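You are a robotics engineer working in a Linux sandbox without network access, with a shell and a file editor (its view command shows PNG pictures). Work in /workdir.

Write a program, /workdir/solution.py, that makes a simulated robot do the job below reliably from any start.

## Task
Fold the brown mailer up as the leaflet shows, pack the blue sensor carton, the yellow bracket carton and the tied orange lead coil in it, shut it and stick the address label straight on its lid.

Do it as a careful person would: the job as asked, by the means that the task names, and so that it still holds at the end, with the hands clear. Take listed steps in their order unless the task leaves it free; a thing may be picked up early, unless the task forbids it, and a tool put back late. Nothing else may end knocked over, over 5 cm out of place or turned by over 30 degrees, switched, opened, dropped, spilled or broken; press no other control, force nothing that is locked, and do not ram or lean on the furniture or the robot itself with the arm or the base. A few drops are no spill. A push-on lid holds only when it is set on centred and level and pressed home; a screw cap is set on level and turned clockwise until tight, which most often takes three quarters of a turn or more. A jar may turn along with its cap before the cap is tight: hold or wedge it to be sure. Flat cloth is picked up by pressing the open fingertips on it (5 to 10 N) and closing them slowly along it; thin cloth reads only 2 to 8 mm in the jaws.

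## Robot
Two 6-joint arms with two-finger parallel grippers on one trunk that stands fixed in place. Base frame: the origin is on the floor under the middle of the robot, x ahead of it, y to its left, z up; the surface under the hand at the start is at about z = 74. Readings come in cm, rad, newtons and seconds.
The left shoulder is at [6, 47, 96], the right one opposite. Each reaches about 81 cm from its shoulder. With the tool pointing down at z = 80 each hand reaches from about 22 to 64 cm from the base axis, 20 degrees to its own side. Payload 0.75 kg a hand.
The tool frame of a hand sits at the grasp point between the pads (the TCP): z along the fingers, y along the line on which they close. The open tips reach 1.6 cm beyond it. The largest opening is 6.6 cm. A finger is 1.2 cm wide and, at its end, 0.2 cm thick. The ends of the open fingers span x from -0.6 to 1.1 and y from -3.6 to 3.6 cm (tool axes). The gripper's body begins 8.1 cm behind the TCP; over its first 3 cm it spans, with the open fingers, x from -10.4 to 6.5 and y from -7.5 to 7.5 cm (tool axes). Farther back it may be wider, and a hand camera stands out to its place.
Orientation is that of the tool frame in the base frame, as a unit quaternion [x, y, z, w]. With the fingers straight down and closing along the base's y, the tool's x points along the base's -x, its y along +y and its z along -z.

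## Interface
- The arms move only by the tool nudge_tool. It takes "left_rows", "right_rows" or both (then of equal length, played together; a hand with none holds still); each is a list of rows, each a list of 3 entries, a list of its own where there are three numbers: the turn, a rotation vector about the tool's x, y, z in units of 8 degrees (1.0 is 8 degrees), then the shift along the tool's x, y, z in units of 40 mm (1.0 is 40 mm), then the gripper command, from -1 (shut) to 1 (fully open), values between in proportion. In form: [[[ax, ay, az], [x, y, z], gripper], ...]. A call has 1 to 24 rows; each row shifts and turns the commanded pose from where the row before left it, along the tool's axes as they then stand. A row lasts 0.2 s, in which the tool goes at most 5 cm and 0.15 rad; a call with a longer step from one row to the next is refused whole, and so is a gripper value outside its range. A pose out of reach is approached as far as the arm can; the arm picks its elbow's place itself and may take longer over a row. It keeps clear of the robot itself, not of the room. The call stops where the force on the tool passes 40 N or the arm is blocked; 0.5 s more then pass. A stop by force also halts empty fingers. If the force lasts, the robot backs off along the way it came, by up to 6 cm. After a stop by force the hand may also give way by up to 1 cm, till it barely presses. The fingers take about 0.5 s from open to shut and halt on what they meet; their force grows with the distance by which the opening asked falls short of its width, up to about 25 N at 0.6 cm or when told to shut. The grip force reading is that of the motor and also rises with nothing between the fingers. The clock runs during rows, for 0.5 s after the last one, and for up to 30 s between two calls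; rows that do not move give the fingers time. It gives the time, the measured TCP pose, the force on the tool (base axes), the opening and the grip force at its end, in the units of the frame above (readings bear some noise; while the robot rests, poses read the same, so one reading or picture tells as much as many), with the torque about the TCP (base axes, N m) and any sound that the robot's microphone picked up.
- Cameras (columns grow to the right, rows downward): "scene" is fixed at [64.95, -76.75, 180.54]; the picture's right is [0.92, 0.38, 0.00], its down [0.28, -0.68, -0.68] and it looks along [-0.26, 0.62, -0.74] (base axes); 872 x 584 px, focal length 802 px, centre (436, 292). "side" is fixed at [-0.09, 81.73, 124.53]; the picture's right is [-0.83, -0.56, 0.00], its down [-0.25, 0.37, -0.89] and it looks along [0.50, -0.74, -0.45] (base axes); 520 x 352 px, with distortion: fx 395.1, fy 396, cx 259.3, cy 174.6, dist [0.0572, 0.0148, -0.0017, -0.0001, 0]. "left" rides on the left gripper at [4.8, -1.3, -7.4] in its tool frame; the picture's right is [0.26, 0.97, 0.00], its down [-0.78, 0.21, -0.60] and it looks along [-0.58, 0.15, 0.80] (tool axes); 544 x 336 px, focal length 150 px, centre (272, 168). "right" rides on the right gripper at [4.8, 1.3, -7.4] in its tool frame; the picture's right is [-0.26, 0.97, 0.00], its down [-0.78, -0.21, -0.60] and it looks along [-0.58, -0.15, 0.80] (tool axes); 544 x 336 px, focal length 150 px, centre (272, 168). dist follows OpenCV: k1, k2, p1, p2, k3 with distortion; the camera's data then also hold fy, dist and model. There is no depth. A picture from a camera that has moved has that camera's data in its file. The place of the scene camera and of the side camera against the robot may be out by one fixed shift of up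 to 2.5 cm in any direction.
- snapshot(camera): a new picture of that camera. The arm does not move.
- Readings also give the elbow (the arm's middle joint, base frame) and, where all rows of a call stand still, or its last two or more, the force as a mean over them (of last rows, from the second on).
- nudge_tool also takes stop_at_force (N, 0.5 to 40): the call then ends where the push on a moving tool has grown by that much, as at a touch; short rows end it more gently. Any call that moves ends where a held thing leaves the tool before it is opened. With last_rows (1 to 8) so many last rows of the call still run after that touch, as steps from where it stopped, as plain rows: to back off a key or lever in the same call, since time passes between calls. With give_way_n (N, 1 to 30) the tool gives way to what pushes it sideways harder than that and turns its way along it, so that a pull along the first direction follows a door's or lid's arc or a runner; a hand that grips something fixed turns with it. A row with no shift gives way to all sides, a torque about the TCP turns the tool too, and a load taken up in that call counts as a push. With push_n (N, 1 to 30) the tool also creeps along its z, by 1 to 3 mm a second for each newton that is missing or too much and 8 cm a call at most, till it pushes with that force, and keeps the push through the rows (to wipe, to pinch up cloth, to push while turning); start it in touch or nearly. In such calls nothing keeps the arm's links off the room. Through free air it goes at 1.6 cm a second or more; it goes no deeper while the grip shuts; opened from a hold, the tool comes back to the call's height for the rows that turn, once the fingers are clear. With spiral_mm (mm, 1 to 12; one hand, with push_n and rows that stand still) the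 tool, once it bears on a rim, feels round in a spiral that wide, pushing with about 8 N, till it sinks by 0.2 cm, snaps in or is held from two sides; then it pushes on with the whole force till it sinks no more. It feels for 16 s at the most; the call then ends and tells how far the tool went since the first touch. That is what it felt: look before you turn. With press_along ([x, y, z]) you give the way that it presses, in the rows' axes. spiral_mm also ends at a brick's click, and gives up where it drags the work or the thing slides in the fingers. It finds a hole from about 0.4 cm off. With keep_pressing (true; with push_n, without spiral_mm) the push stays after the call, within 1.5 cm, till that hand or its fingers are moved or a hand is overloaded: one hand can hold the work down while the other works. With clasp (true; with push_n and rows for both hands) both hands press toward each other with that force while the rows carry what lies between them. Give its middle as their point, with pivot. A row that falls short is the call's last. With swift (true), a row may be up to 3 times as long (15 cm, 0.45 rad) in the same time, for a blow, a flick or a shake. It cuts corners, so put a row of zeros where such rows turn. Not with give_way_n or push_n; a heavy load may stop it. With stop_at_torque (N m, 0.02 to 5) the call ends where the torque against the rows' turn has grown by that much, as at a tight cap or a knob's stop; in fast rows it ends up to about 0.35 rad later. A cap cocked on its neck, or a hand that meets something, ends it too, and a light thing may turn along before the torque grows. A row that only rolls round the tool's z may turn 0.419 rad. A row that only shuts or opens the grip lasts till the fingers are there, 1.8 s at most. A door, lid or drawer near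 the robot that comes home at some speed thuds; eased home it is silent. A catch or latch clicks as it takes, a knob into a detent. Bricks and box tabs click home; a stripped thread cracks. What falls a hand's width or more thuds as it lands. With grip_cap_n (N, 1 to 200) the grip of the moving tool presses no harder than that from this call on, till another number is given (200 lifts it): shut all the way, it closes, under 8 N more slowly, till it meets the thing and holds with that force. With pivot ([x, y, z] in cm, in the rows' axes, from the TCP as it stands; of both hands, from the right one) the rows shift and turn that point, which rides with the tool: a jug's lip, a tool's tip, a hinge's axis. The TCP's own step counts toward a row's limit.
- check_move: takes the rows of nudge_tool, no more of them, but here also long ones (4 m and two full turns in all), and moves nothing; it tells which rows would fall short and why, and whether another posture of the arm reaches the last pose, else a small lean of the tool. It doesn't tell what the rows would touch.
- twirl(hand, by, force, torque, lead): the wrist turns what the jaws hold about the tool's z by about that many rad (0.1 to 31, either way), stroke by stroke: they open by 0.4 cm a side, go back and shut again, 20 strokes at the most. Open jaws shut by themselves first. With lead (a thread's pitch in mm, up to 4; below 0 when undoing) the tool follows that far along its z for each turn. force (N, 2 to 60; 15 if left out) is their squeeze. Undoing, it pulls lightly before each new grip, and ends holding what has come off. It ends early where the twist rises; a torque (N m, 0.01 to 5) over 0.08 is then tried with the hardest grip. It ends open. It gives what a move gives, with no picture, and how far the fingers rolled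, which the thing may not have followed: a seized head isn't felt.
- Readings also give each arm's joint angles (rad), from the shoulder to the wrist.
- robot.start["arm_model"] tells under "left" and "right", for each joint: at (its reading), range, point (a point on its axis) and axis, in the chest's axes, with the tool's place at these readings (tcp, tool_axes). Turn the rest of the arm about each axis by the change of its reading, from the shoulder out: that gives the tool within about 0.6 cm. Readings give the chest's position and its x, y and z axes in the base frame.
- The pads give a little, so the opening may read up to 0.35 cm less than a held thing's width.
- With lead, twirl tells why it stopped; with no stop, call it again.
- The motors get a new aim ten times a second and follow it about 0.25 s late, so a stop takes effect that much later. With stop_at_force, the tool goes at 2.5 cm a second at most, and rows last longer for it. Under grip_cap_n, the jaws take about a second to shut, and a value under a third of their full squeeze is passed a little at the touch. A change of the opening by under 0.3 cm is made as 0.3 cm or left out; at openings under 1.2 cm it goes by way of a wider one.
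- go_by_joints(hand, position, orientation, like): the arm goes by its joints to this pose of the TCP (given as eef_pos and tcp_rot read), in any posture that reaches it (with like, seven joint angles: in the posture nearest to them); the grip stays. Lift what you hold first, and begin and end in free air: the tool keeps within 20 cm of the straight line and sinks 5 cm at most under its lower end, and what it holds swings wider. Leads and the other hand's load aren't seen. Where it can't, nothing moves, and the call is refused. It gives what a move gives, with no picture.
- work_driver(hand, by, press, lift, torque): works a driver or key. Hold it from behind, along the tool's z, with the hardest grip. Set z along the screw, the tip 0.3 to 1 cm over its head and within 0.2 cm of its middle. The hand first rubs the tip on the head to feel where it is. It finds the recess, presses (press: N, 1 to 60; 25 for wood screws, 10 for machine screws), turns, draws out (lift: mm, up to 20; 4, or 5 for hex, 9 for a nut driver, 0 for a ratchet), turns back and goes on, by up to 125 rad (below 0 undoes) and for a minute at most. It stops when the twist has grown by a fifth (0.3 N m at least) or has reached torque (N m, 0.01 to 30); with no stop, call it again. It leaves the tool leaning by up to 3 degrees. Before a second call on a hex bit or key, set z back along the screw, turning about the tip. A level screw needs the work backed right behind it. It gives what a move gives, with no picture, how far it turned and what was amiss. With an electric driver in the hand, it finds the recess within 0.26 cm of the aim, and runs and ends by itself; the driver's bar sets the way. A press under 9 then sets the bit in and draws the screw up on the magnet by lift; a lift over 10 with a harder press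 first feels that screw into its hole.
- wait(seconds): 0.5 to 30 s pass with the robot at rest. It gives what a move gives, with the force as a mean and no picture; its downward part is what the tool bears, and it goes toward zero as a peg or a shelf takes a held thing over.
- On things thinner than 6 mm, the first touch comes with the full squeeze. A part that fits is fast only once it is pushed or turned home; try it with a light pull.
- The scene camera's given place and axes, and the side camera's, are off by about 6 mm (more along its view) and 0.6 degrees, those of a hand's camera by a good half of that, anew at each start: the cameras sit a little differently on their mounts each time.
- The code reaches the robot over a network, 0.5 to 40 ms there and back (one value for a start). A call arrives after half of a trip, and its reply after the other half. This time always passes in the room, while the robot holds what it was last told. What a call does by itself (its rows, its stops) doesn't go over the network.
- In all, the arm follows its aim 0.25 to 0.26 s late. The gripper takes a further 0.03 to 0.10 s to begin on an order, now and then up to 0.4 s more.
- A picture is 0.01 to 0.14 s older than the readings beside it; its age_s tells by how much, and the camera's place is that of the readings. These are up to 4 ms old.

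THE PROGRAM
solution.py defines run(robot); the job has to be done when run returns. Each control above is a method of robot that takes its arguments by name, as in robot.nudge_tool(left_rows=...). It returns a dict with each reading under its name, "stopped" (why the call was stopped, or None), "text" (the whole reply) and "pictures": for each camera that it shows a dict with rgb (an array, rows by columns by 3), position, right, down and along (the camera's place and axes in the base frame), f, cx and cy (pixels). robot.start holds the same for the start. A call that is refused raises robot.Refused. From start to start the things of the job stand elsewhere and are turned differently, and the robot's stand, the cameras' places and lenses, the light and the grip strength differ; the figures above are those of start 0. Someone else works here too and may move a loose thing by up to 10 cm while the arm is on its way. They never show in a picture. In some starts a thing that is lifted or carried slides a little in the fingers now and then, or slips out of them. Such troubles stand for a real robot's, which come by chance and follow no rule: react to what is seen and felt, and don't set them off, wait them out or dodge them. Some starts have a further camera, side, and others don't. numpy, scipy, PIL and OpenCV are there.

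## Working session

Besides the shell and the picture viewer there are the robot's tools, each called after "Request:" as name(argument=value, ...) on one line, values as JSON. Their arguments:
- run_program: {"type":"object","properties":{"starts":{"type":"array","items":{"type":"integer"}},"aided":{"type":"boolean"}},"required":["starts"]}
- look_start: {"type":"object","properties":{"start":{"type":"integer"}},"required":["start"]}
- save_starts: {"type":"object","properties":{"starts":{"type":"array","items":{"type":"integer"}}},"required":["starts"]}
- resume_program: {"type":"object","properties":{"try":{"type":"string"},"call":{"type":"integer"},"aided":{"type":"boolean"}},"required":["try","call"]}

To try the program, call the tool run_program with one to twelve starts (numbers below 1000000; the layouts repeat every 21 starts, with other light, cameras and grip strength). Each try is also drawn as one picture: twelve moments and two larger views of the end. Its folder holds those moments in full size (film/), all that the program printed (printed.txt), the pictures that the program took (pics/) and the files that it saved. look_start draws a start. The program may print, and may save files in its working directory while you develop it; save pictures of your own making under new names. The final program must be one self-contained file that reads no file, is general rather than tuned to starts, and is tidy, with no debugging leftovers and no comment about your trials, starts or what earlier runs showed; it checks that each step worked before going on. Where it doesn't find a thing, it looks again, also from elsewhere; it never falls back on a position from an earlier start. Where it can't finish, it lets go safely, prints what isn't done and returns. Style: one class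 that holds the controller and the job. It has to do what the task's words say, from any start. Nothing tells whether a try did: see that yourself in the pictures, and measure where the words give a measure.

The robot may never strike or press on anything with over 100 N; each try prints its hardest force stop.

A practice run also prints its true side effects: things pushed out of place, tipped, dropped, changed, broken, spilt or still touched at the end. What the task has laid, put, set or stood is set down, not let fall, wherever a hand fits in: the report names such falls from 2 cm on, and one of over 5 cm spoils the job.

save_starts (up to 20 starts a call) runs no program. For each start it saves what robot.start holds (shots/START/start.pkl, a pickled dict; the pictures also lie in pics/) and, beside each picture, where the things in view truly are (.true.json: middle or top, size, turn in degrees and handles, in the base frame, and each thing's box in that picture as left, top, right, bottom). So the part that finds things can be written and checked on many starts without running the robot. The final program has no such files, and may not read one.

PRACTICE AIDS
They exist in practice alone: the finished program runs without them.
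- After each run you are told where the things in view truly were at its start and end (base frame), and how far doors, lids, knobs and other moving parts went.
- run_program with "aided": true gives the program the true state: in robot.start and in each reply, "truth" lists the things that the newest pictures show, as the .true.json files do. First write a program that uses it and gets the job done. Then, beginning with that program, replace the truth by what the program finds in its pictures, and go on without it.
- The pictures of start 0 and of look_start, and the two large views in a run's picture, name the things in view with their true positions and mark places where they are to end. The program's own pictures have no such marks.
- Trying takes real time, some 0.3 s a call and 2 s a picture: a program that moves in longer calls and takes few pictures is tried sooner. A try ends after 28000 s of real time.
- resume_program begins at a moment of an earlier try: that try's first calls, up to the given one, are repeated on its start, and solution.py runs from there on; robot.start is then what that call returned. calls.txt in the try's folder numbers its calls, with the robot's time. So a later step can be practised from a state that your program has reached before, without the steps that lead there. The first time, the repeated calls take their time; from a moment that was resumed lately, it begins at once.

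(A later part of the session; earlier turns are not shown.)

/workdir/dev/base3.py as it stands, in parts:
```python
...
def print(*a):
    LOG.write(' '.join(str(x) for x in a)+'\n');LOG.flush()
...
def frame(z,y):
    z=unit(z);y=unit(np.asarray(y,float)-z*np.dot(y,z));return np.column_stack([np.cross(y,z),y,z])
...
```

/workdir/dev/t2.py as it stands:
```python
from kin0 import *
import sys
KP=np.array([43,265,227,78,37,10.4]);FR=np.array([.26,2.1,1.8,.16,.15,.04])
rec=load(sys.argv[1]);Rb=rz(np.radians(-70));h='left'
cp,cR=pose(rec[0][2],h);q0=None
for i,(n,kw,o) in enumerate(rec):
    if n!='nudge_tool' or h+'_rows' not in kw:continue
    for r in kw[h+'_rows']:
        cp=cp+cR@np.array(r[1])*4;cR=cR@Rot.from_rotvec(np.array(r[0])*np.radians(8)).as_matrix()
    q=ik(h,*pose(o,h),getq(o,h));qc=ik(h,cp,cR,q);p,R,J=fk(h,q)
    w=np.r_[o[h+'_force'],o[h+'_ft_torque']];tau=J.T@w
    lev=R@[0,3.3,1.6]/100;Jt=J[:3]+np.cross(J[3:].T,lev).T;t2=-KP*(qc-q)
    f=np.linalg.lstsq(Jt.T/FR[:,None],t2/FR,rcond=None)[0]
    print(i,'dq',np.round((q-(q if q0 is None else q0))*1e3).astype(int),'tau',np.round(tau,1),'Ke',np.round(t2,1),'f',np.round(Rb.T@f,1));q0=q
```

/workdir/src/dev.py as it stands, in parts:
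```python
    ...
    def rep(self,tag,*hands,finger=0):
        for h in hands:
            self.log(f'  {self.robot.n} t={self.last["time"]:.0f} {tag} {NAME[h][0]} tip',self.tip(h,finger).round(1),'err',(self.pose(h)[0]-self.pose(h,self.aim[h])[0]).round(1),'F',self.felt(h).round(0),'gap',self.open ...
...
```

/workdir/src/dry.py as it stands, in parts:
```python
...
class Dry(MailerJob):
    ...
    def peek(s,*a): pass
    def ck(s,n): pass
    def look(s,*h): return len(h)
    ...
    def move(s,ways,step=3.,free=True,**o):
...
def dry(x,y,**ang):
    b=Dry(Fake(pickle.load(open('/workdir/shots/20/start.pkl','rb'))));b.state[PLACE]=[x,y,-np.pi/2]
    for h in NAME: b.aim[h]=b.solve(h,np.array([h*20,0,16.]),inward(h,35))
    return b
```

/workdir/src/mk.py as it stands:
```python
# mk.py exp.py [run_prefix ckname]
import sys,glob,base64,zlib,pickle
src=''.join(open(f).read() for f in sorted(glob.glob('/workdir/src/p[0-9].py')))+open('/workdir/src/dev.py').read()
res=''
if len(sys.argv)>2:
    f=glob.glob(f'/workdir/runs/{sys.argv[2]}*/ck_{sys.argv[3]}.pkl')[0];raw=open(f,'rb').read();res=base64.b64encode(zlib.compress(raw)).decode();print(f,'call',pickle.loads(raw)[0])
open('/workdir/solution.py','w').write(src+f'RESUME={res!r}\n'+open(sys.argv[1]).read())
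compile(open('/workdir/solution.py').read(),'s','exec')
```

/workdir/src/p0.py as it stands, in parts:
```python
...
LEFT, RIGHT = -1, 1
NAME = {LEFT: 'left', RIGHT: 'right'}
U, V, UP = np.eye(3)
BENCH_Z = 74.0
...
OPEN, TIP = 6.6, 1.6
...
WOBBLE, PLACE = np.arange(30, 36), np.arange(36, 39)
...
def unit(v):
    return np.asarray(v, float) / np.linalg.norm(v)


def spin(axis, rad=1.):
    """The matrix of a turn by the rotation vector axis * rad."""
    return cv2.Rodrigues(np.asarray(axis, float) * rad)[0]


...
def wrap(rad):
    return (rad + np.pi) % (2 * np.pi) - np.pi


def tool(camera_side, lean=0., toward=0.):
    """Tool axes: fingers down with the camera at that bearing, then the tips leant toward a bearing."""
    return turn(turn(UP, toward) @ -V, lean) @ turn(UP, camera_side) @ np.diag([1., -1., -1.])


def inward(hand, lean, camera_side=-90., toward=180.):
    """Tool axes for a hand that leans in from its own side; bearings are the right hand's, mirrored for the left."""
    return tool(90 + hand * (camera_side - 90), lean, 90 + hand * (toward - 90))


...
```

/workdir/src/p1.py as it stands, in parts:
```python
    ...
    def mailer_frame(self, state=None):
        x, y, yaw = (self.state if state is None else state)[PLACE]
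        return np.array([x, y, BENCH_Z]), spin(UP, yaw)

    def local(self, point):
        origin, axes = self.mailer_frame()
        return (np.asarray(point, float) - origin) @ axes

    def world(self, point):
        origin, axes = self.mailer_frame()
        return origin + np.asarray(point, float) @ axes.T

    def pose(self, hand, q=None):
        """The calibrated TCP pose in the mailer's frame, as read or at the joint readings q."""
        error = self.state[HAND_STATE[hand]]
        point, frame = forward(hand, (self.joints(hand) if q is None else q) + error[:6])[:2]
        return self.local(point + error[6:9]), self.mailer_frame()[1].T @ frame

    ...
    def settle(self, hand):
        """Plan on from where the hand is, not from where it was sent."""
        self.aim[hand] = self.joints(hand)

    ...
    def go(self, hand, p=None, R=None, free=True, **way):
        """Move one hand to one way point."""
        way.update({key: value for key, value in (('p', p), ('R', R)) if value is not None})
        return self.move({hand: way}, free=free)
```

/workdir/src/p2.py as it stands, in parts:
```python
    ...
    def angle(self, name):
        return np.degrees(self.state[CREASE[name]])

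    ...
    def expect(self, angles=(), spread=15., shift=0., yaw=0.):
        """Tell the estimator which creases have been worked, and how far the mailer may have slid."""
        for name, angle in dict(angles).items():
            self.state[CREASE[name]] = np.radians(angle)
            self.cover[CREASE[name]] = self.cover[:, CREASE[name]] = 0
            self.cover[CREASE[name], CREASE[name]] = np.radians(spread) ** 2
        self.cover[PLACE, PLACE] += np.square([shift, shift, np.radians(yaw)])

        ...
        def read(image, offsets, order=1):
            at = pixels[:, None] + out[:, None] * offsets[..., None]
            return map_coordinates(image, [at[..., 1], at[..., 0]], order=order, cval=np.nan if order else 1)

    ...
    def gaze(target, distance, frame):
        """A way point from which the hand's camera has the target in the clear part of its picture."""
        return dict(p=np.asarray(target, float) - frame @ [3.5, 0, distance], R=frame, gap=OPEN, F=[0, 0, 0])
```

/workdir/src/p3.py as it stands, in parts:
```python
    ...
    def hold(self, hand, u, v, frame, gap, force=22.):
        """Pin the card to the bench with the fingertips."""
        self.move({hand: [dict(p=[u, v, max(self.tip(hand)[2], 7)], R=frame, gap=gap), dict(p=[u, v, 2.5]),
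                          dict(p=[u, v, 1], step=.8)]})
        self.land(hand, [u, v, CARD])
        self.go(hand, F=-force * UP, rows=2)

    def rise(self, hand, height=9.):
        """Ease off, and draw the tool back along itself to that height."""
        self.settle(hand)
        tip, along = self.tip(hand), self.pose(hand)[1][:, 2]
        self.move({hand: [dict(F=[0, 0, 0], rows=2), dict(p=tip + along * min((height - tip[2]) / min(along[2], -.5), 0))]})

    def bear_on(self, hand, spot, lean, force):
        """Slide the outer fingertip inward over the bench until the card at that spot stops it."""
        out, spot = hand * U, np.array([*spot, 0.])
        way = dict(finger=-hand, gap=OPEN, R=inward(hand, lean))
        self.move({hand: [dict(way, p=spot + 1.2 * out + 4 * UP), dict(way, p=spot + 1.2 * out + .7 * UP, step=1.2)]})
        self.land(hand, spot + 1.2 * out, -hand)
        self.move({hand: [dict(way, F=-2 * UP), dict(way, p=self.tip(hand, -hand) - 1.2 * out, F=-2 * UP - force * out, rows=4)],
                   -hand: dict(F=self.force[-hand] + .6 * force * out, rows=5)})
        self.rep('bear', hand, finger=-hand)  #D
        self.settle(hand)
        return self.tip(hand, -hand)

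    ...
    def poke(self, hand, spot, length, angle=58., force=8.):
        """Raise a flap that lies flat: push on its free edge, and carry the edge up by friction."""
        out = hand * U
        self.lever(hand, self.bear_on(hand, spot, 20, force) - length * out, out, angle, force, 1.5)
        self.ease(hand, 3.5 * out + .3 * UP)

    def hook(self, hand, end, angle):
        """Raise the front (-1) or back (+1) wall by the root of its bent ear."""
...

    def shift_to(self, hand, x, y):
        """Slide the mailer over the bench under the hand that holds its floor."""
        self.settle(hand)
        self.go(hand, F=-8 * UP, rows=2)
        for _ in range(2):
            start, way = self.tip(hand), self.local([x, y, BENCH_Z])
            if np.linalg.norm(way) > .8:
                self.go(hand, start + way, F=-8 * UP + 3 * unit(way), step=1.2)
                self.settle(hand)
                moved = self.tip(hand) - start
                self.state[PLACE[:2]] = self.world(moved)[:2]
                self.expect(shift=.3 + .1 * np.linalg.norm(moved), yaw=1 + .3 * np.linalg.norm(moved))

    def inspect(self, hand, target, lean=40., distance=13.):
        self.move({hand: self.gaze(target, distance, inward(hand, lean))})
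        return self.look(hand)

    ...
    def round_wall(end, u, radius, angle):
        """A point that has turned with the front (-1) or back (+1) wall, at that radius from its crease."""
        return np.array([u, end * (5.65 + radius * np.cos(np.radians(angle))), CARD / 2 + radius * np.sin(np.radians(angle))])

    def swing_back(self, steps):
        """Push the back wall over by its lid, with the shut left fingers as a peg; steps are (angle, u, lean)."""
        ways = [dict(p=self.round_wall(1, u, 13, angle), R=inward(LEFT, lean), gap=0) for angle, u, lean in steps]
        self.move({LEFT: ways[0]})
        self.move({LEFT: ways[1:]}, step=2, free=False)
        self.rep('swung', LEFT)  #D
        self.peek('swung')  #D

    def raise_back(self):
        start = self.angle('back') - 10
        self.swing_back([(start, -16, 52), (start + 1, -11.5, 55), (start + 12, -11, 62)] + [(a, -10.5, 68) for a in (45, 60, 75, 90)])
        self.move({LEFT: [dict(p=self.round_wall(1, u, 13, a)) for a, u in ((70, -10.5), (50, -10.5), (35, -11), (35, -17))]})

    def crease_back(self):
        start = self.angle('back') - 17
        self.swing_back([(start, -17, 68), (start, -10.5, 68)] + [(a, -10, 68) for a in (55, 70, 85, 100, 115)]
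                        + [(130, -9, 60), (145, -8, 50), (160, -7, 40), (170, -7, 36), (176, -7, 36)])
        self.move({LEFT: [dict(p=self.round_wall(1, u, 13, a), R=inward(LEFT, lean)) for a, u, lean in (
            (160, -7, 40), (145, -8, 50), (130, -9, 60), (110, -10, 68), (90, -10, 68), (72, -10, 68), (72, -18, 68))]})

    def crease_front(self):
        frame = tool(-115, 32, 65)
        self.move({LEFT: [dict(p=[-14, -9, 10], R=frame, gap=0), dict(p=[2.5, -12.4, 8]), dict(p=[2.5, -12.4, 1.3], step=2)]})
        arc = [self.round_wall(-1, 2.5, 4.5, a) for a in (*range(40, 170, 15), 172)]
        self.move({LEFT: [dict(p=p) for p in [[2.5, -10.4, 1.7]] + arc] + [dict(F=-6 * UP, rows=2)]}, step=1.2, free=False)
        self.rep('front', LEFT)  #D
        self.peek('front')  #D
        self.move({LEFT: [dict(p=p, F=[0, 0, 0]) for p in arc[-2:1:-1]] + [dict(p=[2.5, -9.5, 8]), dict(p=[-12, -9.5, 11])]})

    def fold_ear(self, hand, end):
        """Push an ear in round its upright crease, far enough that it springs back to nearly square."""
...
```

```bash
cd /workdir/src; cat dry.py t2.py off.py; cat ../L ../fits.py ../sheet.py; ls /workdir /workdir/runs | head -80; ../L
```

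```text
exec(open('/workdir/src/off.py').read())
import sys
from scipy.spatial import cKDTree
def box(x,y,s): 
    g=[np.linspace(a,b,int((b-a)/.8)+2) for a,b in(x,y,s)];P=np.array(np.meshgrid(*g)).reshape(3,-1).T;P[:,2]=1.6-P[:,2];return P
def hull(h,g):
    H=dict(rail=box((-2.2,3),(-7.5,7.5),(8.8,11.3)),cam=box((3,6.3),(h*1.3-2,h*1.3+2),(8.5,12.5)),d405=np.vstack([box((-11.5,-6.5),(-2.3,2.3),(11.2,15.5)),box((-6.5,-2),(-1.5,1.5),(11.2,14))]),wrist=box((-3,3),(-3,3),(11.3,24)))
    H['finger']=np.vstack([box((-.3-.33*t,.85+.26*t),(g/2+.087*t,g/2+.2+.49*t),(s,s+.01))*[1,k,1] for k in(-1,1) for s in np.arange(0,8.8,.7) for t in[min(s,6.7)]])
    return H
class Dry(MailerJob):
    skip=()
    def log(s,*a):
        if a[0]=='unreachable': print(a[0],a[1],a[2].get('p'),a[3],np.degrees(a[4]).round())
    def peek(s,*a): pass
    def ck(s,n): pass
    def look(s,*h): return len(h)
    def joints(s,h): return s.aim[h] if h in s.aim else MailerJob.joints(s,h)
    def opening(s,h): return s.gap.get(h,6.6)
    def land(s,h,p,finger=0): s.go(h,p,finger=finger)
    def cloud(s,h,q,g):
        p,R=s.pose(h,q);return {k:s.world(p+v@R.T) for k,v in hull(h,g).items()}
    def move(s,ways,step=3.,free=True,**o):
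        T={h:s.trace(h,w if isinstance(w,list) else [w],step) for h,w in ways.items()};N=max(map(len,T.values()));worst={}
        pts={}
        for n,(F,sh) in s.panels(s.state).items():
            O=np.array(PANELS[n][3],'f4');G=np.mgrid[O[:,0].min():O[:,0].max()+.01:.4,O[:,1].min():O[:,1].max()+.01:.4].reshape(2,-1).T
            G=G[[cv2.pointPolygonTest(O,(float(a),float(b)),False)>=0 for a,b in G]] if n not in CACHE else CACHE[n];CACHE[n]=G;pts[n]=cKDTree(G@F[:,:2].T+sh)
        def w(k,d): worst[k]=min(worst.get(k,9),d)
        for i in range(N):
            C={h:s.cloud(h,*(T[h][((i+1)*len(T[h])-1)//N][:2] if h in T else (s.aim[h],s.gap[h]))) for h in NAME}
            for h in T:
                q=T[h][((i+1)*len(T[h])-1)//N][0];w((NAME[h][0],'limit'),min(np.min(q-JOINT_LOW),np.min(JOINT_HIGH-q))*8);other=cKDTree(np.vstack(list(C[-h].values())))
                for k,P in C[h].items():
                    w((NAME[h][0],k,'hand'),other.query(P,distance_upper_bound=3)[0].min()-.5)
                    w((NAME[h][0],k,'plate'),np.maximum(P[:,0]-17.3,P[:,2]-83.3).min())
                    if k!='finger': w((NAME[h][0],k,'table'),P[:,2].min()-74.3)
                    for n,t in pts.items():
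                        if k!='finger' or (free and n not in('floor',) and t.data[:,2].max()>75): w((NAME[h][0],k,s.short(n)),t.query(P,distance_upper_bound=3)[0].min()-.4)
        for h,t in T.items(): s.aim[h],s.gap[h],s.force[h]=t[-1]
        bad={' '.join(k):round(float(d),1) for k,d in worst.items() if d<.6}
        f=sys._getframe(1);names=[]
        while f and len(names)<3 and f.f_code.co_name!='<module>': names.append(f'{f.f_code.co_name}:{f.f_lineno}');f=f.f_back
        if bad: print('<'.join(names),bad)
        return True
CACHE={}
def dry(x,y,**ang):
    b=Dry(Fake(pickle.load(open('/workdir/shots/20/start.pkl','rb'))));b.state[PLACE]=[x,y,-np.pi/2]
    for h in NAME: b.aim[h]=b.solve(h,np.array([h*20,0,16.]),inward(h,35))
    return b
exec(open('/workdir/src/dry.py').read())
for x0,x in((31,41),):
    print('---',x0,x);b=dry(x0,2);b.expect({'back':25,('back ear',-1):33});b.hold(RIGHT,-2,1.5,inward(RIGHT,30,0),5)
    try: experiment(b,x)
    except RuntimeError as e: print(traceback.format_exc()[-500:])
import os,json,glob
os.chdir('/tmp');exec(open('/workdir/solution.py').read())
class Fake:
    def __init__(s,start): s.start=start;s.truth=[];s.n=0;s.pics=0
def job(s): return MailerJob(Fake(pickle.load(open(f'/workdir/shots/{s}/start.pkl','rb'))))
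def pic(run,n):
    f=[x for x in sorted(glob.glob(f'/workdir/runs/{run}*/pics/*.png')) if '/000_' not in x][n-1];j=json.load(open(f[:-4]+'.json'));j['rgb']=cv2.imread(f)[...,::-1];return (-1 if 'left' in f else 1),j
def load(run,name,start):
    b=job(start);b.__dict__.update(pickle.load(open(glob.glob(f'/workdir/runs/{run}*/ck_{name}.pkl')[0],'rb'))[2]);return b
#!/bin/bash
d=$(ls -d /workdir/runs/* | tail -1); echo $d; cat $d/log.txt
import sys,glob,cv2,numpy as np
d=sorted(glob.glob('/workdir/runs/*'))[-1] if sys.argv[1]=='last' else glob.glob(f'/workdir/runs/{sys.argv[1]}*')[0]
fs=sorted(glob.glob(d+'/fit/*.jpg'));cols,sc=int(sys.argv[2]),float(sys.argv[3])
if len(sys.argv)>4: fs=[f for f in fs if int(f[-7:-4]) in map(int,sys.argv[4].split(','))]
ims=[cv2.putText(cv2.resize(cv2.imread(f),None,fx=sc,fy=sc,interpolation=cv2.INTER_AREA),f[-7:-4],(3,13),0,.45,(0,255,255)) for f in fs]
while len(ims)%cols: ims.append(ims[0]*0)
cv2.imwrite('/workdir/v/s.png',np.vstack([np.hstack(ims[i:i+cols]) for i in range(0,len(ims),cols)]))
import sys,glob,cv2,numpy as np
# sheet.py run cam cols scale [crop x0,y0,x1,y1 | -] [from to]
run,cam,cols,sc=sys.argv[1],sys.argv[2],int(sys.argv[3]),float(sys.argv[4])
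d=sorted(glob.glob(f'/workdir/runs/*'))[-1] if run=='last' else glob.glob(f'/workdir/runs/{run}*')[0]
fs=[f for f in sorted(glob.glob(d+'/pics/*.png')) if any(f.endswith('_'+c+'.png') for c in cam.split(','))]
num=lambda f:int(f.split('/')[-1].split('_')[0])
fs.sort(key=num)
if len(sys.argv)>6:
    if ',' in sys.argv[6]: fs=[f for f in fs if num(f) in map(int,sys.argv[6].split(','))]
    else: fs=[f for f in fs if int(sys.argv[6])<=num(f)<=(int(sys.argv[7]) if len(sys.argv)>7 else 1e9)]
else: fs=[f for f in fs if num(f)>0]
ims=[]
for f in fs:
    im=cv2.imread(f)
    if len(sys.argv)>5 and sys.argv[5]!='-':
        x0,y0,x1,y1=map(int,sys.argv[5].split(','));im=im[y0:y1,x0:x1]
    im=cv2.resize(im,None,fx=sc,fy=sc,interpolation=cv2.INTER_AREA if sc<1 else cv2.INTER_CUBIC)
    if ims and im.shape!=ims[0].shape: im=cv2.resize(im,ims[0].shape[1::-1],interpolation=cv2.INTER_AREA)
    im=(255*(im/255.)**0.8).astype('u1')
    cv2.putText(im,f.split('/')[-1][:-4],(3,13),0,.45,(0,255,255),1);ims.append(im)
while len(ims)%cols: ims.append(ims[0]*0)
cv2.imwrite('/workdir/v/s.png',np.vstack([np.hstack(ims[i:i+cols]) for i in range(0,len(ims),cols)]))
print(d,len(fs))
/workdir:
L
dev
fits.py
geo.py
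pics
runs
sheet.py
shots
solution.py
src
start0
summ.py
t.py
v

/workdir/runs:
003_start2
004_start17
005_start17
006_start17
007_start17
007_start7
008_start17
009_start17
010_start17
011_start17
012_start17
013_start17
014_start17
015_start17
016_start17
017_start17
018_start20
019_start20
020_start20
021_start20
/workdir/runs/021_start20
  44 t=57 land r tip [ 0.7 -2.3  0.4] err [-0.3  0.3  0.5] F [ 5. -3.  9.] gap 4.68
  47 t=63 swung l tip [-10.5   6.   13.4] err [-0.   0.3  0.2] F [ 0.  4. -2.] gap 0.0
 #48 pic13 swung TRUE [31.3, 0.3] -86.0  back=85 lid=7 bearL=33 wingL=29
 look pic14 l ok 149 0.25 [ 31.4   0.3 -86.9] err [ 0.1  0.  -0.9] back=36(35) bearL=33(33) wingL=0(16)
== ck b90 51 t=67
 look pic15 l BAD 121 1.00 [ 39.3   4.6 -81.3] err [ 0.5 -0.   0.7] back=36 bearL=32(32) wingL=0(15)
  62 t=84 land r tip [19.3  0.  -0.1] err [-0.2  0.   0.4] F [ 1. -2.  6.] gap 6.58
== ck b90s 63 t=85
  66 t=93 swung l tip [-7.1 -7.2  1.6] err [-0.1  0.2  0.5] F [-3. -1.  3.] gap 0.0
 #67 pic16 swung TRUE [38.8, 4.7] -81.0  
 look pic17 l ok 151 0.50 [ 38.8   4.6 -81.9] err [-0.  -0.1 -0.9] back=30 bearL=32(32) wingL=0(15)
== ck back 70 t=98
 #71 pic18  TRUE [38.8, 4.7] -81.0  bearL=32 wingL=15
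  76 t=110 land r tip [-0.2 -2.2  0.4] err [-0.2  0.2  0.5] F [ 5. -5.  4.] gap 4.55
 look pic19 l ok 126 0.50 [ 38.7   4.7 -82. ] err [-0.1 -0.1  0. ] back=30(31) bearL=32
  81 t=116 land l tip [-15.1  -7.6  -0.1] err [0.1 0.3 0.4] F [-6. -5.  8.] gap 6.6
  82 t=118 bear l tip [-12.4  -8.    0.5] err [ 1.5 -0.5  0.6] F [-3. -1.  2.] gap 6.58
   lever 0 r 5.0 [-12.36  -8.     0.5 ] [-3. -1.  2.]
   lever 45 r 4.3 [-10.42  -8.34   3.56] [ 0.  0. -2.]
   lever 64 r 4.1 [-9.14 -8.74  4.19] [-2. -1. -2.]
 look pic20 l ok 134 0.25 [ 38.4   4.4 -82. ] err [-0.2 -0.2 -0. ] back=30(31) bearL=32
== ck fear 87 t=124
end t=124 calls 87
```

View /workdir/start0/pics/000_scene.png

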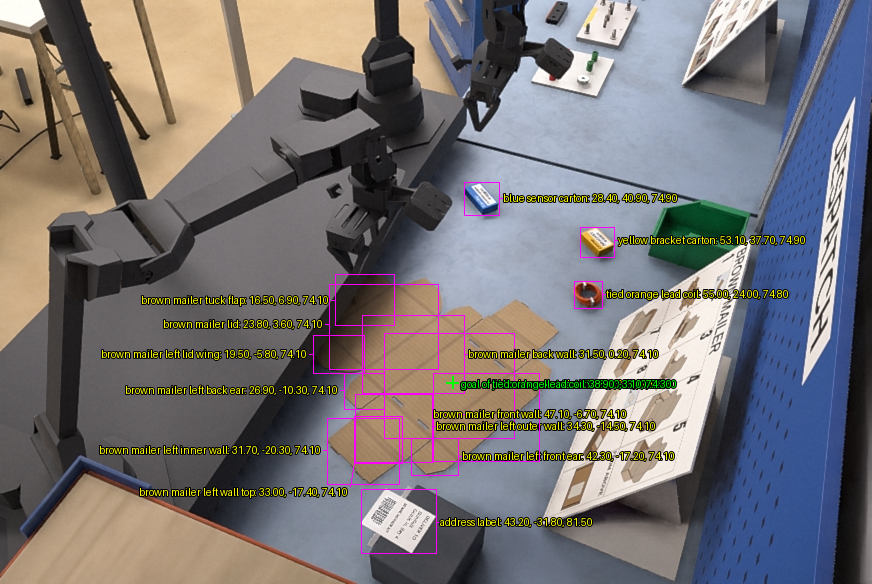

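```bash
cd /workdir; ls runs/021_start20/pics | grep png | tr '\n' ' '; python3 sheet.py 021 scene 3 0.9 200,150,650,520; cat runs/021_start20/calls.txt | tail -50 | cut -c1-160 | head -30
```

```text
052_left.png 060_scene.png 063_left.png 073_left.png 083_scene.png 086_left.png 087_scene.png 097_left.png 106_left.png /workdir/runs/021_start20 3
38 50.1 s nudge_tool
39 51.4 s nudge_tool
40 52.6 s nudge_tool
41 52.6 s snapshot
42 53.9 s nudge_tool
43 55.9 s nudge_tool
44 57.2 s nudge_tool
45 58.6 s nudge_tool
46 59.9 s nudge_tool
47 63.2 s nudge_tool
48 63.2 s snapshot
49 65.3 s nudge_tool
50 66.7 s nudge_tool
51 66.7 s snapshot
52 67.8 s nudge_tool
53 70.1 s nudge_tool
54 71.0 s nudge_tool
55 72.9 s nudge_tool
56 78.2 s nudge_tool
57 79.1 s nudge_tool
58 80.2 s nudge_tool
59 80.2 s snapshot
60 82.5 s nudge_tool
61 83.6 s nudge_tool
62 84.3 s nudge_tool
63 85.2 s nudge_tool
64 86.7 s nudge_tool
65 92.1 s nudge_tool
66 93.1 s nudge_tool
67 93.1 s snapshot
```

View /workdir/v/s.png

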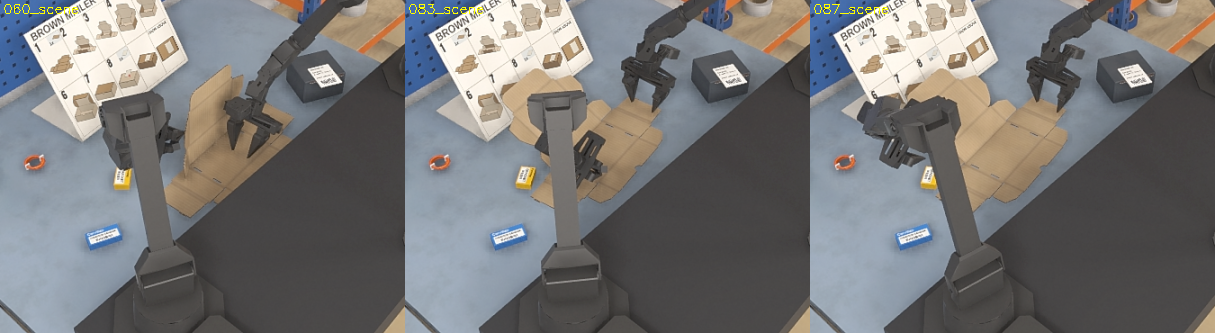

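```bash
cd /workdir/src; python3 - <<'E'
import re
s=open('p3.py').read()
a=s.index('    def shift_to');b=s.index('    def inspect')
s=s[:a]+'''    def from_base(self, way):
        """A way point given in the base frame, with z above the bench, in the mailer's frame."""
        axes = self.mailer_frame()[1]
        return {key: self.local(np.add(value, BENCH_Z * UP)) if key == 'p' else axes.T @ value if key in 'RF' else value
                for key, value in way.items()}

    def drag(self, x, y, spots):
        """One stroke: slide and turn the blank toward its working place under a fingertip of each hand."""
        origin, axes = self.mailer_frame()
        swing = np.clip(wrap(-np.pi / 2 - self.state[PLACE[2]]), -1.1, 1.1)
        pivot, goal = self.world(4 * V), np.array([x + 4, y, BENCH_Z])
        arms = self.world(spots) - pivot
        paths = np.array([pivot + arms] + [goal + arms @ spin(UP, a).T for a in np.linspace(0, swing, 5)]) - BENCH_Z * UP
        nearest = max(self.bench_edge + 3, 25)
        cost = 5 * np.maximum(nearest - paths[..., 0].min(0), 0) + np.maximum(paths[..., 0].max(0) - 45, 0)
        chosen = {hand: ((-hand * paths[..., 1]).min(0) - cost - .1 * np.abs(paths[-1, :, 0] - x)).argmax() for hand in NAME}
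        frames = {hand: axes.T @ tool(180, 12, hand * 110) for hand in NAME}
        self.move({hand: dict(p=spots[chosen[hand]] + 8 * UP, R=frames[hand], gap=0) for hand in NAME})
        for hand in NAME:
            self.hold(hand, *spots[chosen[hand]][:2], frames[hand], 0, 7)
        ways = {}
        for hand in NAME:
            path = paths[:, chosen[hand]] + self.tip(hand)[2] * UP
            ways[hand] = [self.from_base(dict(p=a + (b - a) * t, F=-7 * UP + 2.5 * unit(b - a + 1e-6) - hand * V))
                          for a, b, parts in zip(path, path[1:], [1 + int(np.linalg.norm(goal - pivot) / 1.5)] + [1 + int(3 * abs(swing))] * 4)
                          for t in np.arange(1, parts + 1) / parts if np.linalg.norm(b - a) > .1 or b is not path[-1]]
        self.move(ways, step=4, free=False)
        self.rep('dragged', LEFT, RIGHT)  #D
        self.rise(*NAME)
        self.state[PLACE] = [*(goal - spin(UP, swing) @ axes @ (4 * V))[:2], self.state[PLACE[2]] + swing]
        self.expect(shift=.7 + .08 * np.linalg.norm(goal - pivot) + abs(swing), yaw=2 + 5 * abs(swing))

'''+s[b:]
a=s.index('    def rise');b=s.index('    def bear_on')
s=s[:a]+'''    def rise(self, *hands, height=9.):
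        """Ease off, and draw the tools back along themselves to that height."""
        ways = {}
        for hand in hands:
            self.settle(hand)
            tip, along = self.tip(hand), self.pose(hand)[1][:, 2]
            ways[hand] = [dict(F=[0, 0, 0], rows=2), dict(p=tip + along * min((height - tip[2]) / min(along[2], -.5), 0))]
        self.move(ways)

'''+s[b:]
s=s.replace("[dict(way, F=-2 * UP), dict(way, p=self.tip(hand, -hand) - 1.2 * out, F=-2 * UP - force * out, rows=4)]","[dict(way, F=-6 * UP), dict(way, p=self.tip(hand, -hand) - 1.2 * out, F=-6 * UP - force * out, rows=4)]")
a=s.index('    def raise_back');b=s.index('    def crease_front')
s=s[:a]+'''    def raise_back(self):
        start = self.angle('back') - 10
        self.swing_back([(start, -16, 52), (start + 1, -11.5, 55), (start + 12, -10.5, 62), (45, -9.5, 68), (60, -8.5, 68), (75, -8, 68), (90, -8, 68), (100, -8, 68)])
        self.move({LEFT: [dict(p=self.round_wall(1, u, 13, a)) for a, u in ((80, -8), (60, -8.5), (45, -9.5), (33, -11), (33, -17))]})

    def crease_back(self):
        start = self.angle('back') - 15
        self.swing_back([(start, -17, 66), (start, -9.5, 66)] + [(a, -7.2, 68) for a in (55, 70, 85, 100, 115)]
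                        + [(130, -7, 60), (145, -6.5, 50), (160, -6, 40), (170, -6, 36), (176, -6, 36)])
        self.move({LEFT: [dict(p=self.round_wall(1, u, 13, a), R=inward(LEFT, lean)) for a, u, lean in (
            (160, -6, 40), (145, -6.5, 50), (130, -7, 60), (110, -7.2, 68), (90, -7.2, 68), (72, -7.5, 68), (72, -18, 68))]})

'''+s[b:]
open('p3.py','w').write(s)
E
cat > x2.py <<'E'
FLAPS=np.array([[s*u,v,0.] for s in NAME for u in (19,) for v in (-2,0,2)])
def flap_hold(b,hand): b.hold(hand,hand*19.5,0,inward(hand,7,180),OPEN,18)
def overview(b,*hands):
    b.move({h:b.gaze([h*9,3,3],15,inward(h,40)) for h in hands});return b.look(*hands)
def experiment(b):
    b.rise(RIGHT,height=3);b.hold(RIGHT,1,-4,inward(RIGHT,30,0),4)
    b.raise_back();b.expect({'back':44,('wing',LEFT):15},shift=.5,yaw=2);b.expect({'lid':0},5);b.rise(RIGHT);overview(b,LEFT,RIGHT);b.ck('b90')
    b.drag(35,4,FLAPS);overview(b,LEFT,RIGHT);flap_hold(b,RIGHT);b.ck('b90s')
    b.crease_back();b.expect({'back':87,('wing',LEFT):15,('back ear',LEFT):20},shift=.5,yaw=2);b.expect({'lid':0},8);b.rise(RIGHT);overview(b,LEFT,RIGHT);b.ck('back');b.peek()
    b.drag(42,4,FLAPS);overview(b,LEFT,RIGHT);b.ck('at42')
    b.hold(RIGHT,0,-2.4,inward(RIGHT,30,0),4.5)
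    b.poke(LEFT,(-14,-7.9),5)
    b.expect({('front ear',LEFT):22},shift=.5,yaw=2);b.inspect(LEFT,[-10,-5,0]);b.ck('fear')
    if b.angle(('front ear',LEFT))<15: return
    b.hook(LEFT,-1,62)
    b.expect({('front ear',LEFT):30,'front':25},shift=.5,yaw=2);b.inspect(LEFT,[-10,-5,0]);b.ck('fhook')
    b.rise(RIGHT);b.go(RIGHT,[19,-3,12],inward(RIGHT,7,180));flap_hold(b,RIGHT)
    b.crease_front();b.expect({'front':87,('front ear',LEFT):20},shift=.5,yaw=2);b.inspect(LEFT,[-10,0,2]);b.ck('front')
    for end,n in((1,'back ear'),(-1,'front ear')):
        b.fold_ear(LEFT,end);b.expect({(n,LEFT):76},shift=.3,yaw=1);b.expect({'back':b.angle('back'),'front':b.angle('front')},6)
    b.inspect(LEFT,[-10,0,2]);b.ck('ears');b.peek()
E
python3 mk.py x2.py 020 hook
cat > t2.py <<'E'
exec(open('/workdir/src/dry.py').read())
b=dry(31,2);b.bench_edge=20;b.expect({'back':25,('back ear',-1):33});b.hold(RIGHT,-2,1.5,inward(RIGHT,30,0),5)
try: experiment(b)
except RuntimeError as e: print(traceback.format_exc()[-500:])
E
python3 t2.py
```

```text
/workdir/runs/020_start20/ck_hook.pkl call 41
drag:628<experiment:755 {'l rail wingL': 0.2, 'r rail wingR': 0.1}
rise:548<drag:630<experiment:755 {'l rail wingL': 0.3, 'r rail wingR': 0.1}
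hold:536<experiment:756 {'r rail lid': 0.5, 'r rail tuck': 0.3, 'r finger tuck': 0.3, 'r finger wingR': 0.5}
go:281<land:19<hold:538 {'r rail lid': 0.5, 'r rail wingR': 0.6}
go:281<hold:539<experiment:756 {'r rail lid': 0.5, 'r rail wingR': 0.6}
bear_on:556<poke:588<experiment:757 {'r rail lid': 0.5, 'r rail wingR': 0.6}
lever:581<poke:588<experiment:757 {'r rail lid': 0.5, 'r rail wingR': 0.6}
lever:581<poke:588<experiment:757 {'l finger hand': 0.5, 'r rail lid': 0.5, 'r rail wingR': 0.6, 'r d405 hand': 0.5}
ease:565<poke:589<experiment:757 {'l finger hand': 0.5, 'r rail lid': 0.5, 'r rail wingR': 0.6, 'r d405 hand': 0.5}
bear_on:554<hook:594<experiment:760 {'l finger fearL': -0.4}
go:281<land:19<bear_on:555 {'l finger fearL': -0.2}
bear_on:556<hook:594<experiment:760 {'l finger fearL': -0.3, 'r rail lid': 0.5, 'r rail wingR': 0.6}
lever:581<hook:595<experiment:760 {'r rail lid': 0.5, 'r rail wingR': 0.6}
lever:581<hook:595<experiment:760 {'r rail lid': 0.5, 'r rail wingR': 0.6}
hook:598<experiment:760 {'r rail lid': 0.5, 'r rail wingR': 0.6}
go:281<hook:600<experiment:760 {'l finger fearL': 0.4}
rise:548<experiment:762 {'r rail lid': 0.5, 'r rail wingR': 0.6, 'r finger front': 0.2}
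go:281<experiment:762 {'r d405 tuck': 0.5}
crease_front:667<experiment:763 {'l limit': 0.5, 'l cam plate': 0.1}
fold_ear:683<experiment:765 {'l rail lid': 0.6, 'l rail wingL': 0.5, 'l wrist wingL': -0.2}
fold_ear:686<experiment:765 {'l finger bearL': 0.4}
fold_ear:686<experiment:765 {'l finger fearL': -0.4}
```

```bash
cd /workdir/src; sed -i 's/for v in (-2,0,2)/for v in (-2,)/; s/b.gaze(\[h\*9,3,3\],15/b.gaze([h*9,-4,2],15/; s/b.hold(RIGHT,0,-2.4,inward(RIGHT,30,0),4.5)/b.hold(RIGHT,0,-3,inward(RIGHT,30,0),4)/' x2.py; sed -i 's/tool(180, 12, hand \* 110)/tool(180, 18, hand * 105)/' p3.py; python3 mk.py x2.py 020 hook; python3 t2.py
```

```text
/workdir/runs/020_start20/ck_hook.pkl call 41
lever:581<poke:588<experiment:757 {'l rail hand': 0.1, 'l finger hand': 0.2, 'r d405 hand': 0.1}
ease:565<poke:589<experiment:757 {'l rail hand': 0.1, 'l finger hand': 0.2, 'r d405 hand': 0.1}
bear_on:554<hook:594<experiment:760 {'l finger fearL': -0.4}
go:281<land:19<bear_on:555 {'l finger fearL': -0.2}
bear_on:556<hook:594<experiment:760 {'l finger fearL': -0.3}
go:281<hook:600<experiment:760 {'l finger fearL': 0.4}
rise:548<experiment:762 {'r finger front': -0.1}
crease_front:667<experiment:763 {'l limit': 0.5, 'l cam plate': 0.1}
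fold_ear:683<experiment:765 {'l rail lid': 0.6, 'l rail wingL': 0.5, 'l wrist wingL': -0.2}
fold_ear:686<experiment:765 {'l finger bearL': 0.4}
fold_ear:686<experiment:765 {'l finger fearL': -0.4}
```

Request:
resume_program(try="020_start20", call=41, aided=true)

```text
start 20: the program ran to its end; ended at 197 s after 97 calls; force stops 6, the hardest at 51 N; side effects: none; picture: runs/022_start20/film.png
truly, at the start (base frame, cm): brown mailer middle [31.3, 0.2, 74.1], turned -87.0 degrees; blue sensor carton middle [35.0, 38.4, 74.9], turned -115.0 degrees; brown mailer inside top [31.7, 0.3, 74.3], turned -87.0 degrees; yellow bracket carton middle [44.7, 23.5, 74.9], turned 130.0 degrees; tied orange lead coil middle [64.7, 34.0, 74.8], turned -112.0 degrees; address label middle [27.2, -33.1, 81.5], turned -118.0 degrees; brown mailer back wall middle [39.8, 0.7, 74.1], turned to -0.0 degrees (shut 90.0, open 0.0); brown mailer right back ear middle [40.3, -10.8, 74.1], turned to 0.0 degrees (shut 90.0, open 0.0); brown mailer right outer wall middle [32.0, -12.0, 74.1], turned to -0.0 degrees (shut 90.0, open 0.0); brown mailer right wall top middle [32.2, -15.2, 74.1], turned to 0.0 degrees (shut 90.0, open 0.0); brown mailer front wall middle [22.8, -0.2, 74.1], turned to 0.0 degrees (shut 90.0, open 0.0); brown mailer right front ear middle [23.5, -11.7, 74.1], turned to -0.0 degrees (shut 90.0, open 0.0); brown mailer lid middle [48.2, 1.2, 74.1], turned to -0.0 degrees (shut 90.0, open 0.0); brown mailer right inner wall middle [32.3, -18.4, 74.1], turned to 0.0 degrees (shut 90.0, open 0.0); brown mailer right lid wing middle [48.9, -9.1, 74.1], turned to 0.0 degrees (shut 90.0, open 0.0); brown mailer left back ear middle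 [39.0, 12.2, 74.1], turned to 0.0 degrees (shut 90.0, open 0.0)
truly, at the end (base frame, cm): brown mailer middle [23.0, -4.9, 74.2], turned -74.0 degrees; blue sensor carton middle [35.0, 38.4, 74.9], turned -115.0 degrees; brown mailer inside top [23.4, -4.8, 74.3], turned -74.0 degrees; yellow bracket carton middle [43.7, 23.9, 74.9], turned 137.0 degrees; tied orange lead coil middle [64.7, 34.0, 74.8], turned -112.0 degrees; address label middle [27.2, -33.1, 81.5], turned -118.0 degrees; brown mailer right lid wing middle [41.7, -10.2, 77.6], turned to 0.1 degrees (shut 90.0, open 0.0); brown mailer right back ear middle [34.1, -13.6, 75.0], turned to 0.1 degrees (shut 90.0, open 0.0); brown mailer right wall top middle [27.3, -19.8, 74.2], turned to -0.1 degrees (shut 90.0, open 0.0); brown mailer right inner wall middle [28.2, -22.8, 74.2], turned to 0.1 degrees (shut 90.0, open 0.0); brown mailer right outer wall middle [26.4, -16.7, 74.2], turned to 0.2 degrees (shut 90.0, open 0.0); brown mailer lid middle [38.7, -0.3, 77.6], turned to -0.3 degrees (shut 90.0, open 0.0); brown mailer back wall middle [31.1, -2.6, 75.0], turned to 18.0 degrees (shut 90.0, open 0.0); brown mailer tuck flap middle [46.1, 1.8, 80.0], turned to 0.6 degrees (shut 90.0, open 0.0); brown mailer left lid wing middle [35.7, 9.2, 78.7], turned to 33.9 degrees (shut 90.0, open 0.0); label feeder middle [31.0, -35.1, 77.7], turned -118.0 degrees
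truly, parts that move: brown mailer back wall turns from 90 (shut) to 0 (open) degrees: -0 at the start, -0 to 24.6 on the way, 18 at the end; brown mailer right back ear turns from 90 (shut) to 0 (open) degrees: 0 at the start, 0 to 0.1 on the way, 0.1 at the end; brown mailer right outer wall turns from 90 (shut) to 0 (open) degrees: -0 at the start, -0 to 0.6 on the way, 0.2 at the end; brown mailer right wall top turns from 90 (shut) to 0 (open) degrees: 0 at the start, -0.1 to 0 on the way, -0.1 at the end; brown mailer front wall turns from 90 (shut) to 0 (open) degrees: 0 at the start, 0 to 0.2 on the way, 0.2 at the end; brown mailer right front ear turns from 90 (shut) to 0 (open) degrees: -0 at the start, -0 to 1.3 on the way, 1.1 at the end; brown mailer lid turns from 90 (shut) to 0 (open) degrees: -0 at the start, -1.2 to 0.2 on the way, -0.3 at the end; brown mailer right inner wall turns from 90 (shut) to 0 (open) degrees: 0 at the start, 0 to 0.1 on the way, 0.1 at the end
```

```bash
cd /workdir; ./L; python3 sheet.py last scene 4 0.8 200,150,650,520
```

```text
/workdir/runs/022_start20
  44 t=57 land r tip [ 0.8 -3.6  0.4] err [-0.2  0.4  0.5] F [ 5. -3. 10.] gap 4.03
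  47 t=63 swung l tip [-7.9  3.3 13.2] err [ 0.1 -0.1  0.3] F [ 2.  3. -2.] gap 0.0
 #48 pic13 swung TRUE [31.5, 0.2] -88.0  back=21 bearL=33 wingL=34
 look pic14 l ok 185 0.25 [ 31.4   0.2 -88.2] err [-0.2 -0.1 -0.2] back=23 bearL=33(33) wingL=34
 look pic15 r ok 170 0.25 [ 31.4   0.1 -88.2] err [-0.2 -0.2 -0.2] back=23 bearL=33(33) wingL=34
== ck b90 53 t=70
  56 t=75 land l tip [-18.7  -1.8   0.2] err [0.3 0.2 0.3] F [-2. -1.  3.] gap 0.0
!!! stopped in row 3 (right hand): the force on the tool passed its limit at 46 N (the readings are from after the stop); the commanded pose is now the measured one []
  59 t=79 land r tip [18.7 -1.8  1.1] err [0. 0. 0.] F [-2.  1.  0.] gap 0.0
  61 t=82 dragged l tip [-23.4   3.2   0.2] err [-0.5  0.8 -0. ] F [-2. -3.  1.] gap 0.0
  61 t=82 dragged r tip [15.4 -0.2  0.5] err [ 0.3 -1.2 -0.5] F [-1.  2. -2.] gap 0.0
 look pic16 l ok 177 0.25 [ 32.1   2.6 -93.5] err [-0.  -0.  -0.5] back=22 bearL=33(33) wingL=34
 look pic17 r ok 169 0.25 [ 32.    2.5 -93.6] err [-0.1 -0.1 -0.6] back=22 bearL=33(33) wingL=34
  68 t=92 land r tip [19.4  0.2 -0. ] err [-0.1  0.2  0.5] F [ 5. -5. 10.] gap 6.58
== ck b90s 69 t=93
!!! stopped in row 8 (left hand): the force on the tool passed its limit at 40 N (the readings are from after the stop); the commanded pose is now the measured one []
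!!! stopped in row 4 (left hand): the force on the tool passed its limit at 40 N (the readings are from after the stop); the commanded pose is now the measured one []
  71 t=96 swung l tip [-15.   19.1   3. ] err [0. 0. 0.] F [ 0.  4. -1.] gap 0.0
 #72 pic18 swung TRUE [32.3, 2.8] -94.0  bearL=33 wingL=34
 look pic19 l BAD 136 0.50 [ 30.9   0.9 -94.9] err [  6.5   3.3 -26.9] lid=4 bearL=51(34) wingL=63(34)
 look pic20 r BAD 39 1.00 [ 31.4   1.1 -95.7] err [  7.    3.5 -27.7] back=78 lid=9 bearL=20(34) wingL=15(34)
== ck back 77 t=107
 #78 pic21  TRUE [24.4, -2.4] -68.0  bearL=34 wingL=34
  82 t=112 land l tip [-19.1  -1.9  -0.1] err [-0.1  0.1  0.4] F [-5. -5. 16.] gap 0.0
  85 t=116 land r tip [18.8 -1.9  0.2] err [-0.2  0.1  0.3] F [-0. -1.  1.] gap 0.0
!!! stopped in row 4 (left hand): the force on the tool passed its limit at 51 N (the readings are from after the stop); the commanded pose is now the measured one []
  87 t=118 dragged l tip [-18.8  -1.7  -0. ] err [0. 0. 0.] F [3. 3. 3.] gap 0.0
  87 t=118 dragged r tip [18.9  1.9 -0. ] err [0. 0. 0.] F [-3.  3.  1.] gap 0.0
 look pic22 l BAD 68 0.75 [ 41.6  -4.4 -80.5] err [17.6 -2.  -9.5] back=106(22) bearL=22(34) wingL=14(34)
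 look pic23 r BAD 32 0.50 [  32.4    1.3 -101.3] err [  8.4   3.7 -30.3] back=64(22) bearL=20(34) wingL=6(34)
== ck at42 91 t=121
  93 t=127 land r tip [-0.2 -3.5  0.4] err [-0.2 -0.4  0.5] F [ 7. -6. 13.] gap 3.85
  96 t=132 land l tip [-15.3  -8.2  -0.1] err [-0.1 -0.3  0.3] F [-13. -13.  24.] gap 6.6
!!! stopped in row 5 (left hand): the force on the tool passed its limit at 40 N (the readings are from after the stop); the commanded pose is now the measured one []
  97 t=133 bear l tip [-15.3  -8.2  -0.1] err [0. 0. 0.] F [-0. -1.  1.] gap 6.6
   lever 0 r 5.0 [-15.29  -8.23  -0.07] [-0. -1.  1.]
   lever 49 r 3.6 [-12.66  -9.1    2.62] [-0. -0. -3.]
   lever 83 r 3.2 [-10.7   -9.79   3.14] [-3. -3.  1.]
 look pic24 l BAD 50 1.12 [ 45.2  -8.  -85.3] err [ 20.7  -6.1 -15.3] back=124(10) fearL=22 bearL=20(34) wingL=17(34)
== ck fear 102 t=139
  105 t=144 land l tip [-10.3 -10.1   0.1] err [0.1 0.1 0.5] F [-9. -6. 13.] gap 6.55
!!! stopped in row 5 (left hand): the force on the tool passed its limit at 40 N (the readings are from after the stop); the commanded pose is now the measured one []
  106 t=146 bear l tip [-9.8 -9.9  0.1] err [0. 0. 0.] F [-0. -0.  1.] gap 6.58
   lever 0 r 4.2 [-9.83 -9.85  0.06] [-0. -0.  1.]
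   lever 40 r 4.7 [-8.79 -9.25  3.1 ] [ 0. -1. -3.]
   lever 71 r 5.1 [-8.44 -7.3   4.91] [-1. -1. -3.]
 #109 pic25 hooked TRUE [24.2, -1.7] -69.0 tilt 10 back=10 bearL=34 wingL=34
 look pic26 l BAD 87 0.75 [  43.1    2.9 -100.2] err [ 18.4   4.9 -30.2] front=23 back=154(10) lid=10(0) fearL=37 bearL=20(34) wingL=8(34)
== ck fhook 113 t=153
  120 t=166 land r tip [19.6  0.1 -0.3] err [0.1 0.1 0.6] F [ 7. -8. 11.] gap 6.53
  123 t=174 front l tip [ 2.3 -1.   0.7] err [-0.2  0.2 -0.1] F [-1. -2.  6.] gap 0.0
 #124 pic27 front TRUE [24.9, -2.3] -72.0 tilt 10 back=10 bearL=34 wingL=34
 look pic28 l BAD 65 0.75 [ 43.7  -1.3 -94.3] err [ 19.    1.  -23.3] front=87 back=91(16) lid=11(-0) fearL=20 bearL=20 wingL=19(34)
== ck front 127 t=179
  129 t=185 ear l tip [-5.3  3.4  2.3] err [-0.1  0.1 -0. ] F [-2. -3.  2.] gap 0.0
 #130 pic29 ear TRUE [24.8, -2.3] -75.0  back=17 bearL=34 wingL=34
  133 t=193 ear l tip [-5.4 -3.3  2.2] err [-0.1  0.  -0.1] F [ 2.  4. -3.] gap 0.0
 #134 pic30 ear TRUE [23.0, -4.9] -74.0  back=18 bearL=34 wingL=34
 look pic31 l BAD 23 1.00 [  46.7   -4.9 -113.6] err [ 23.7   0.  -39.6] front=87 back=87(18) fearL=76 bearL=76 wingL=15(34)
== ck ears 137 t=196
 #138 pic32  TRUE [23.0, -4.9] -74.0  back=18 wingL=34
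end t=196 calls 138
/workdir/runs/022_start20 8
```

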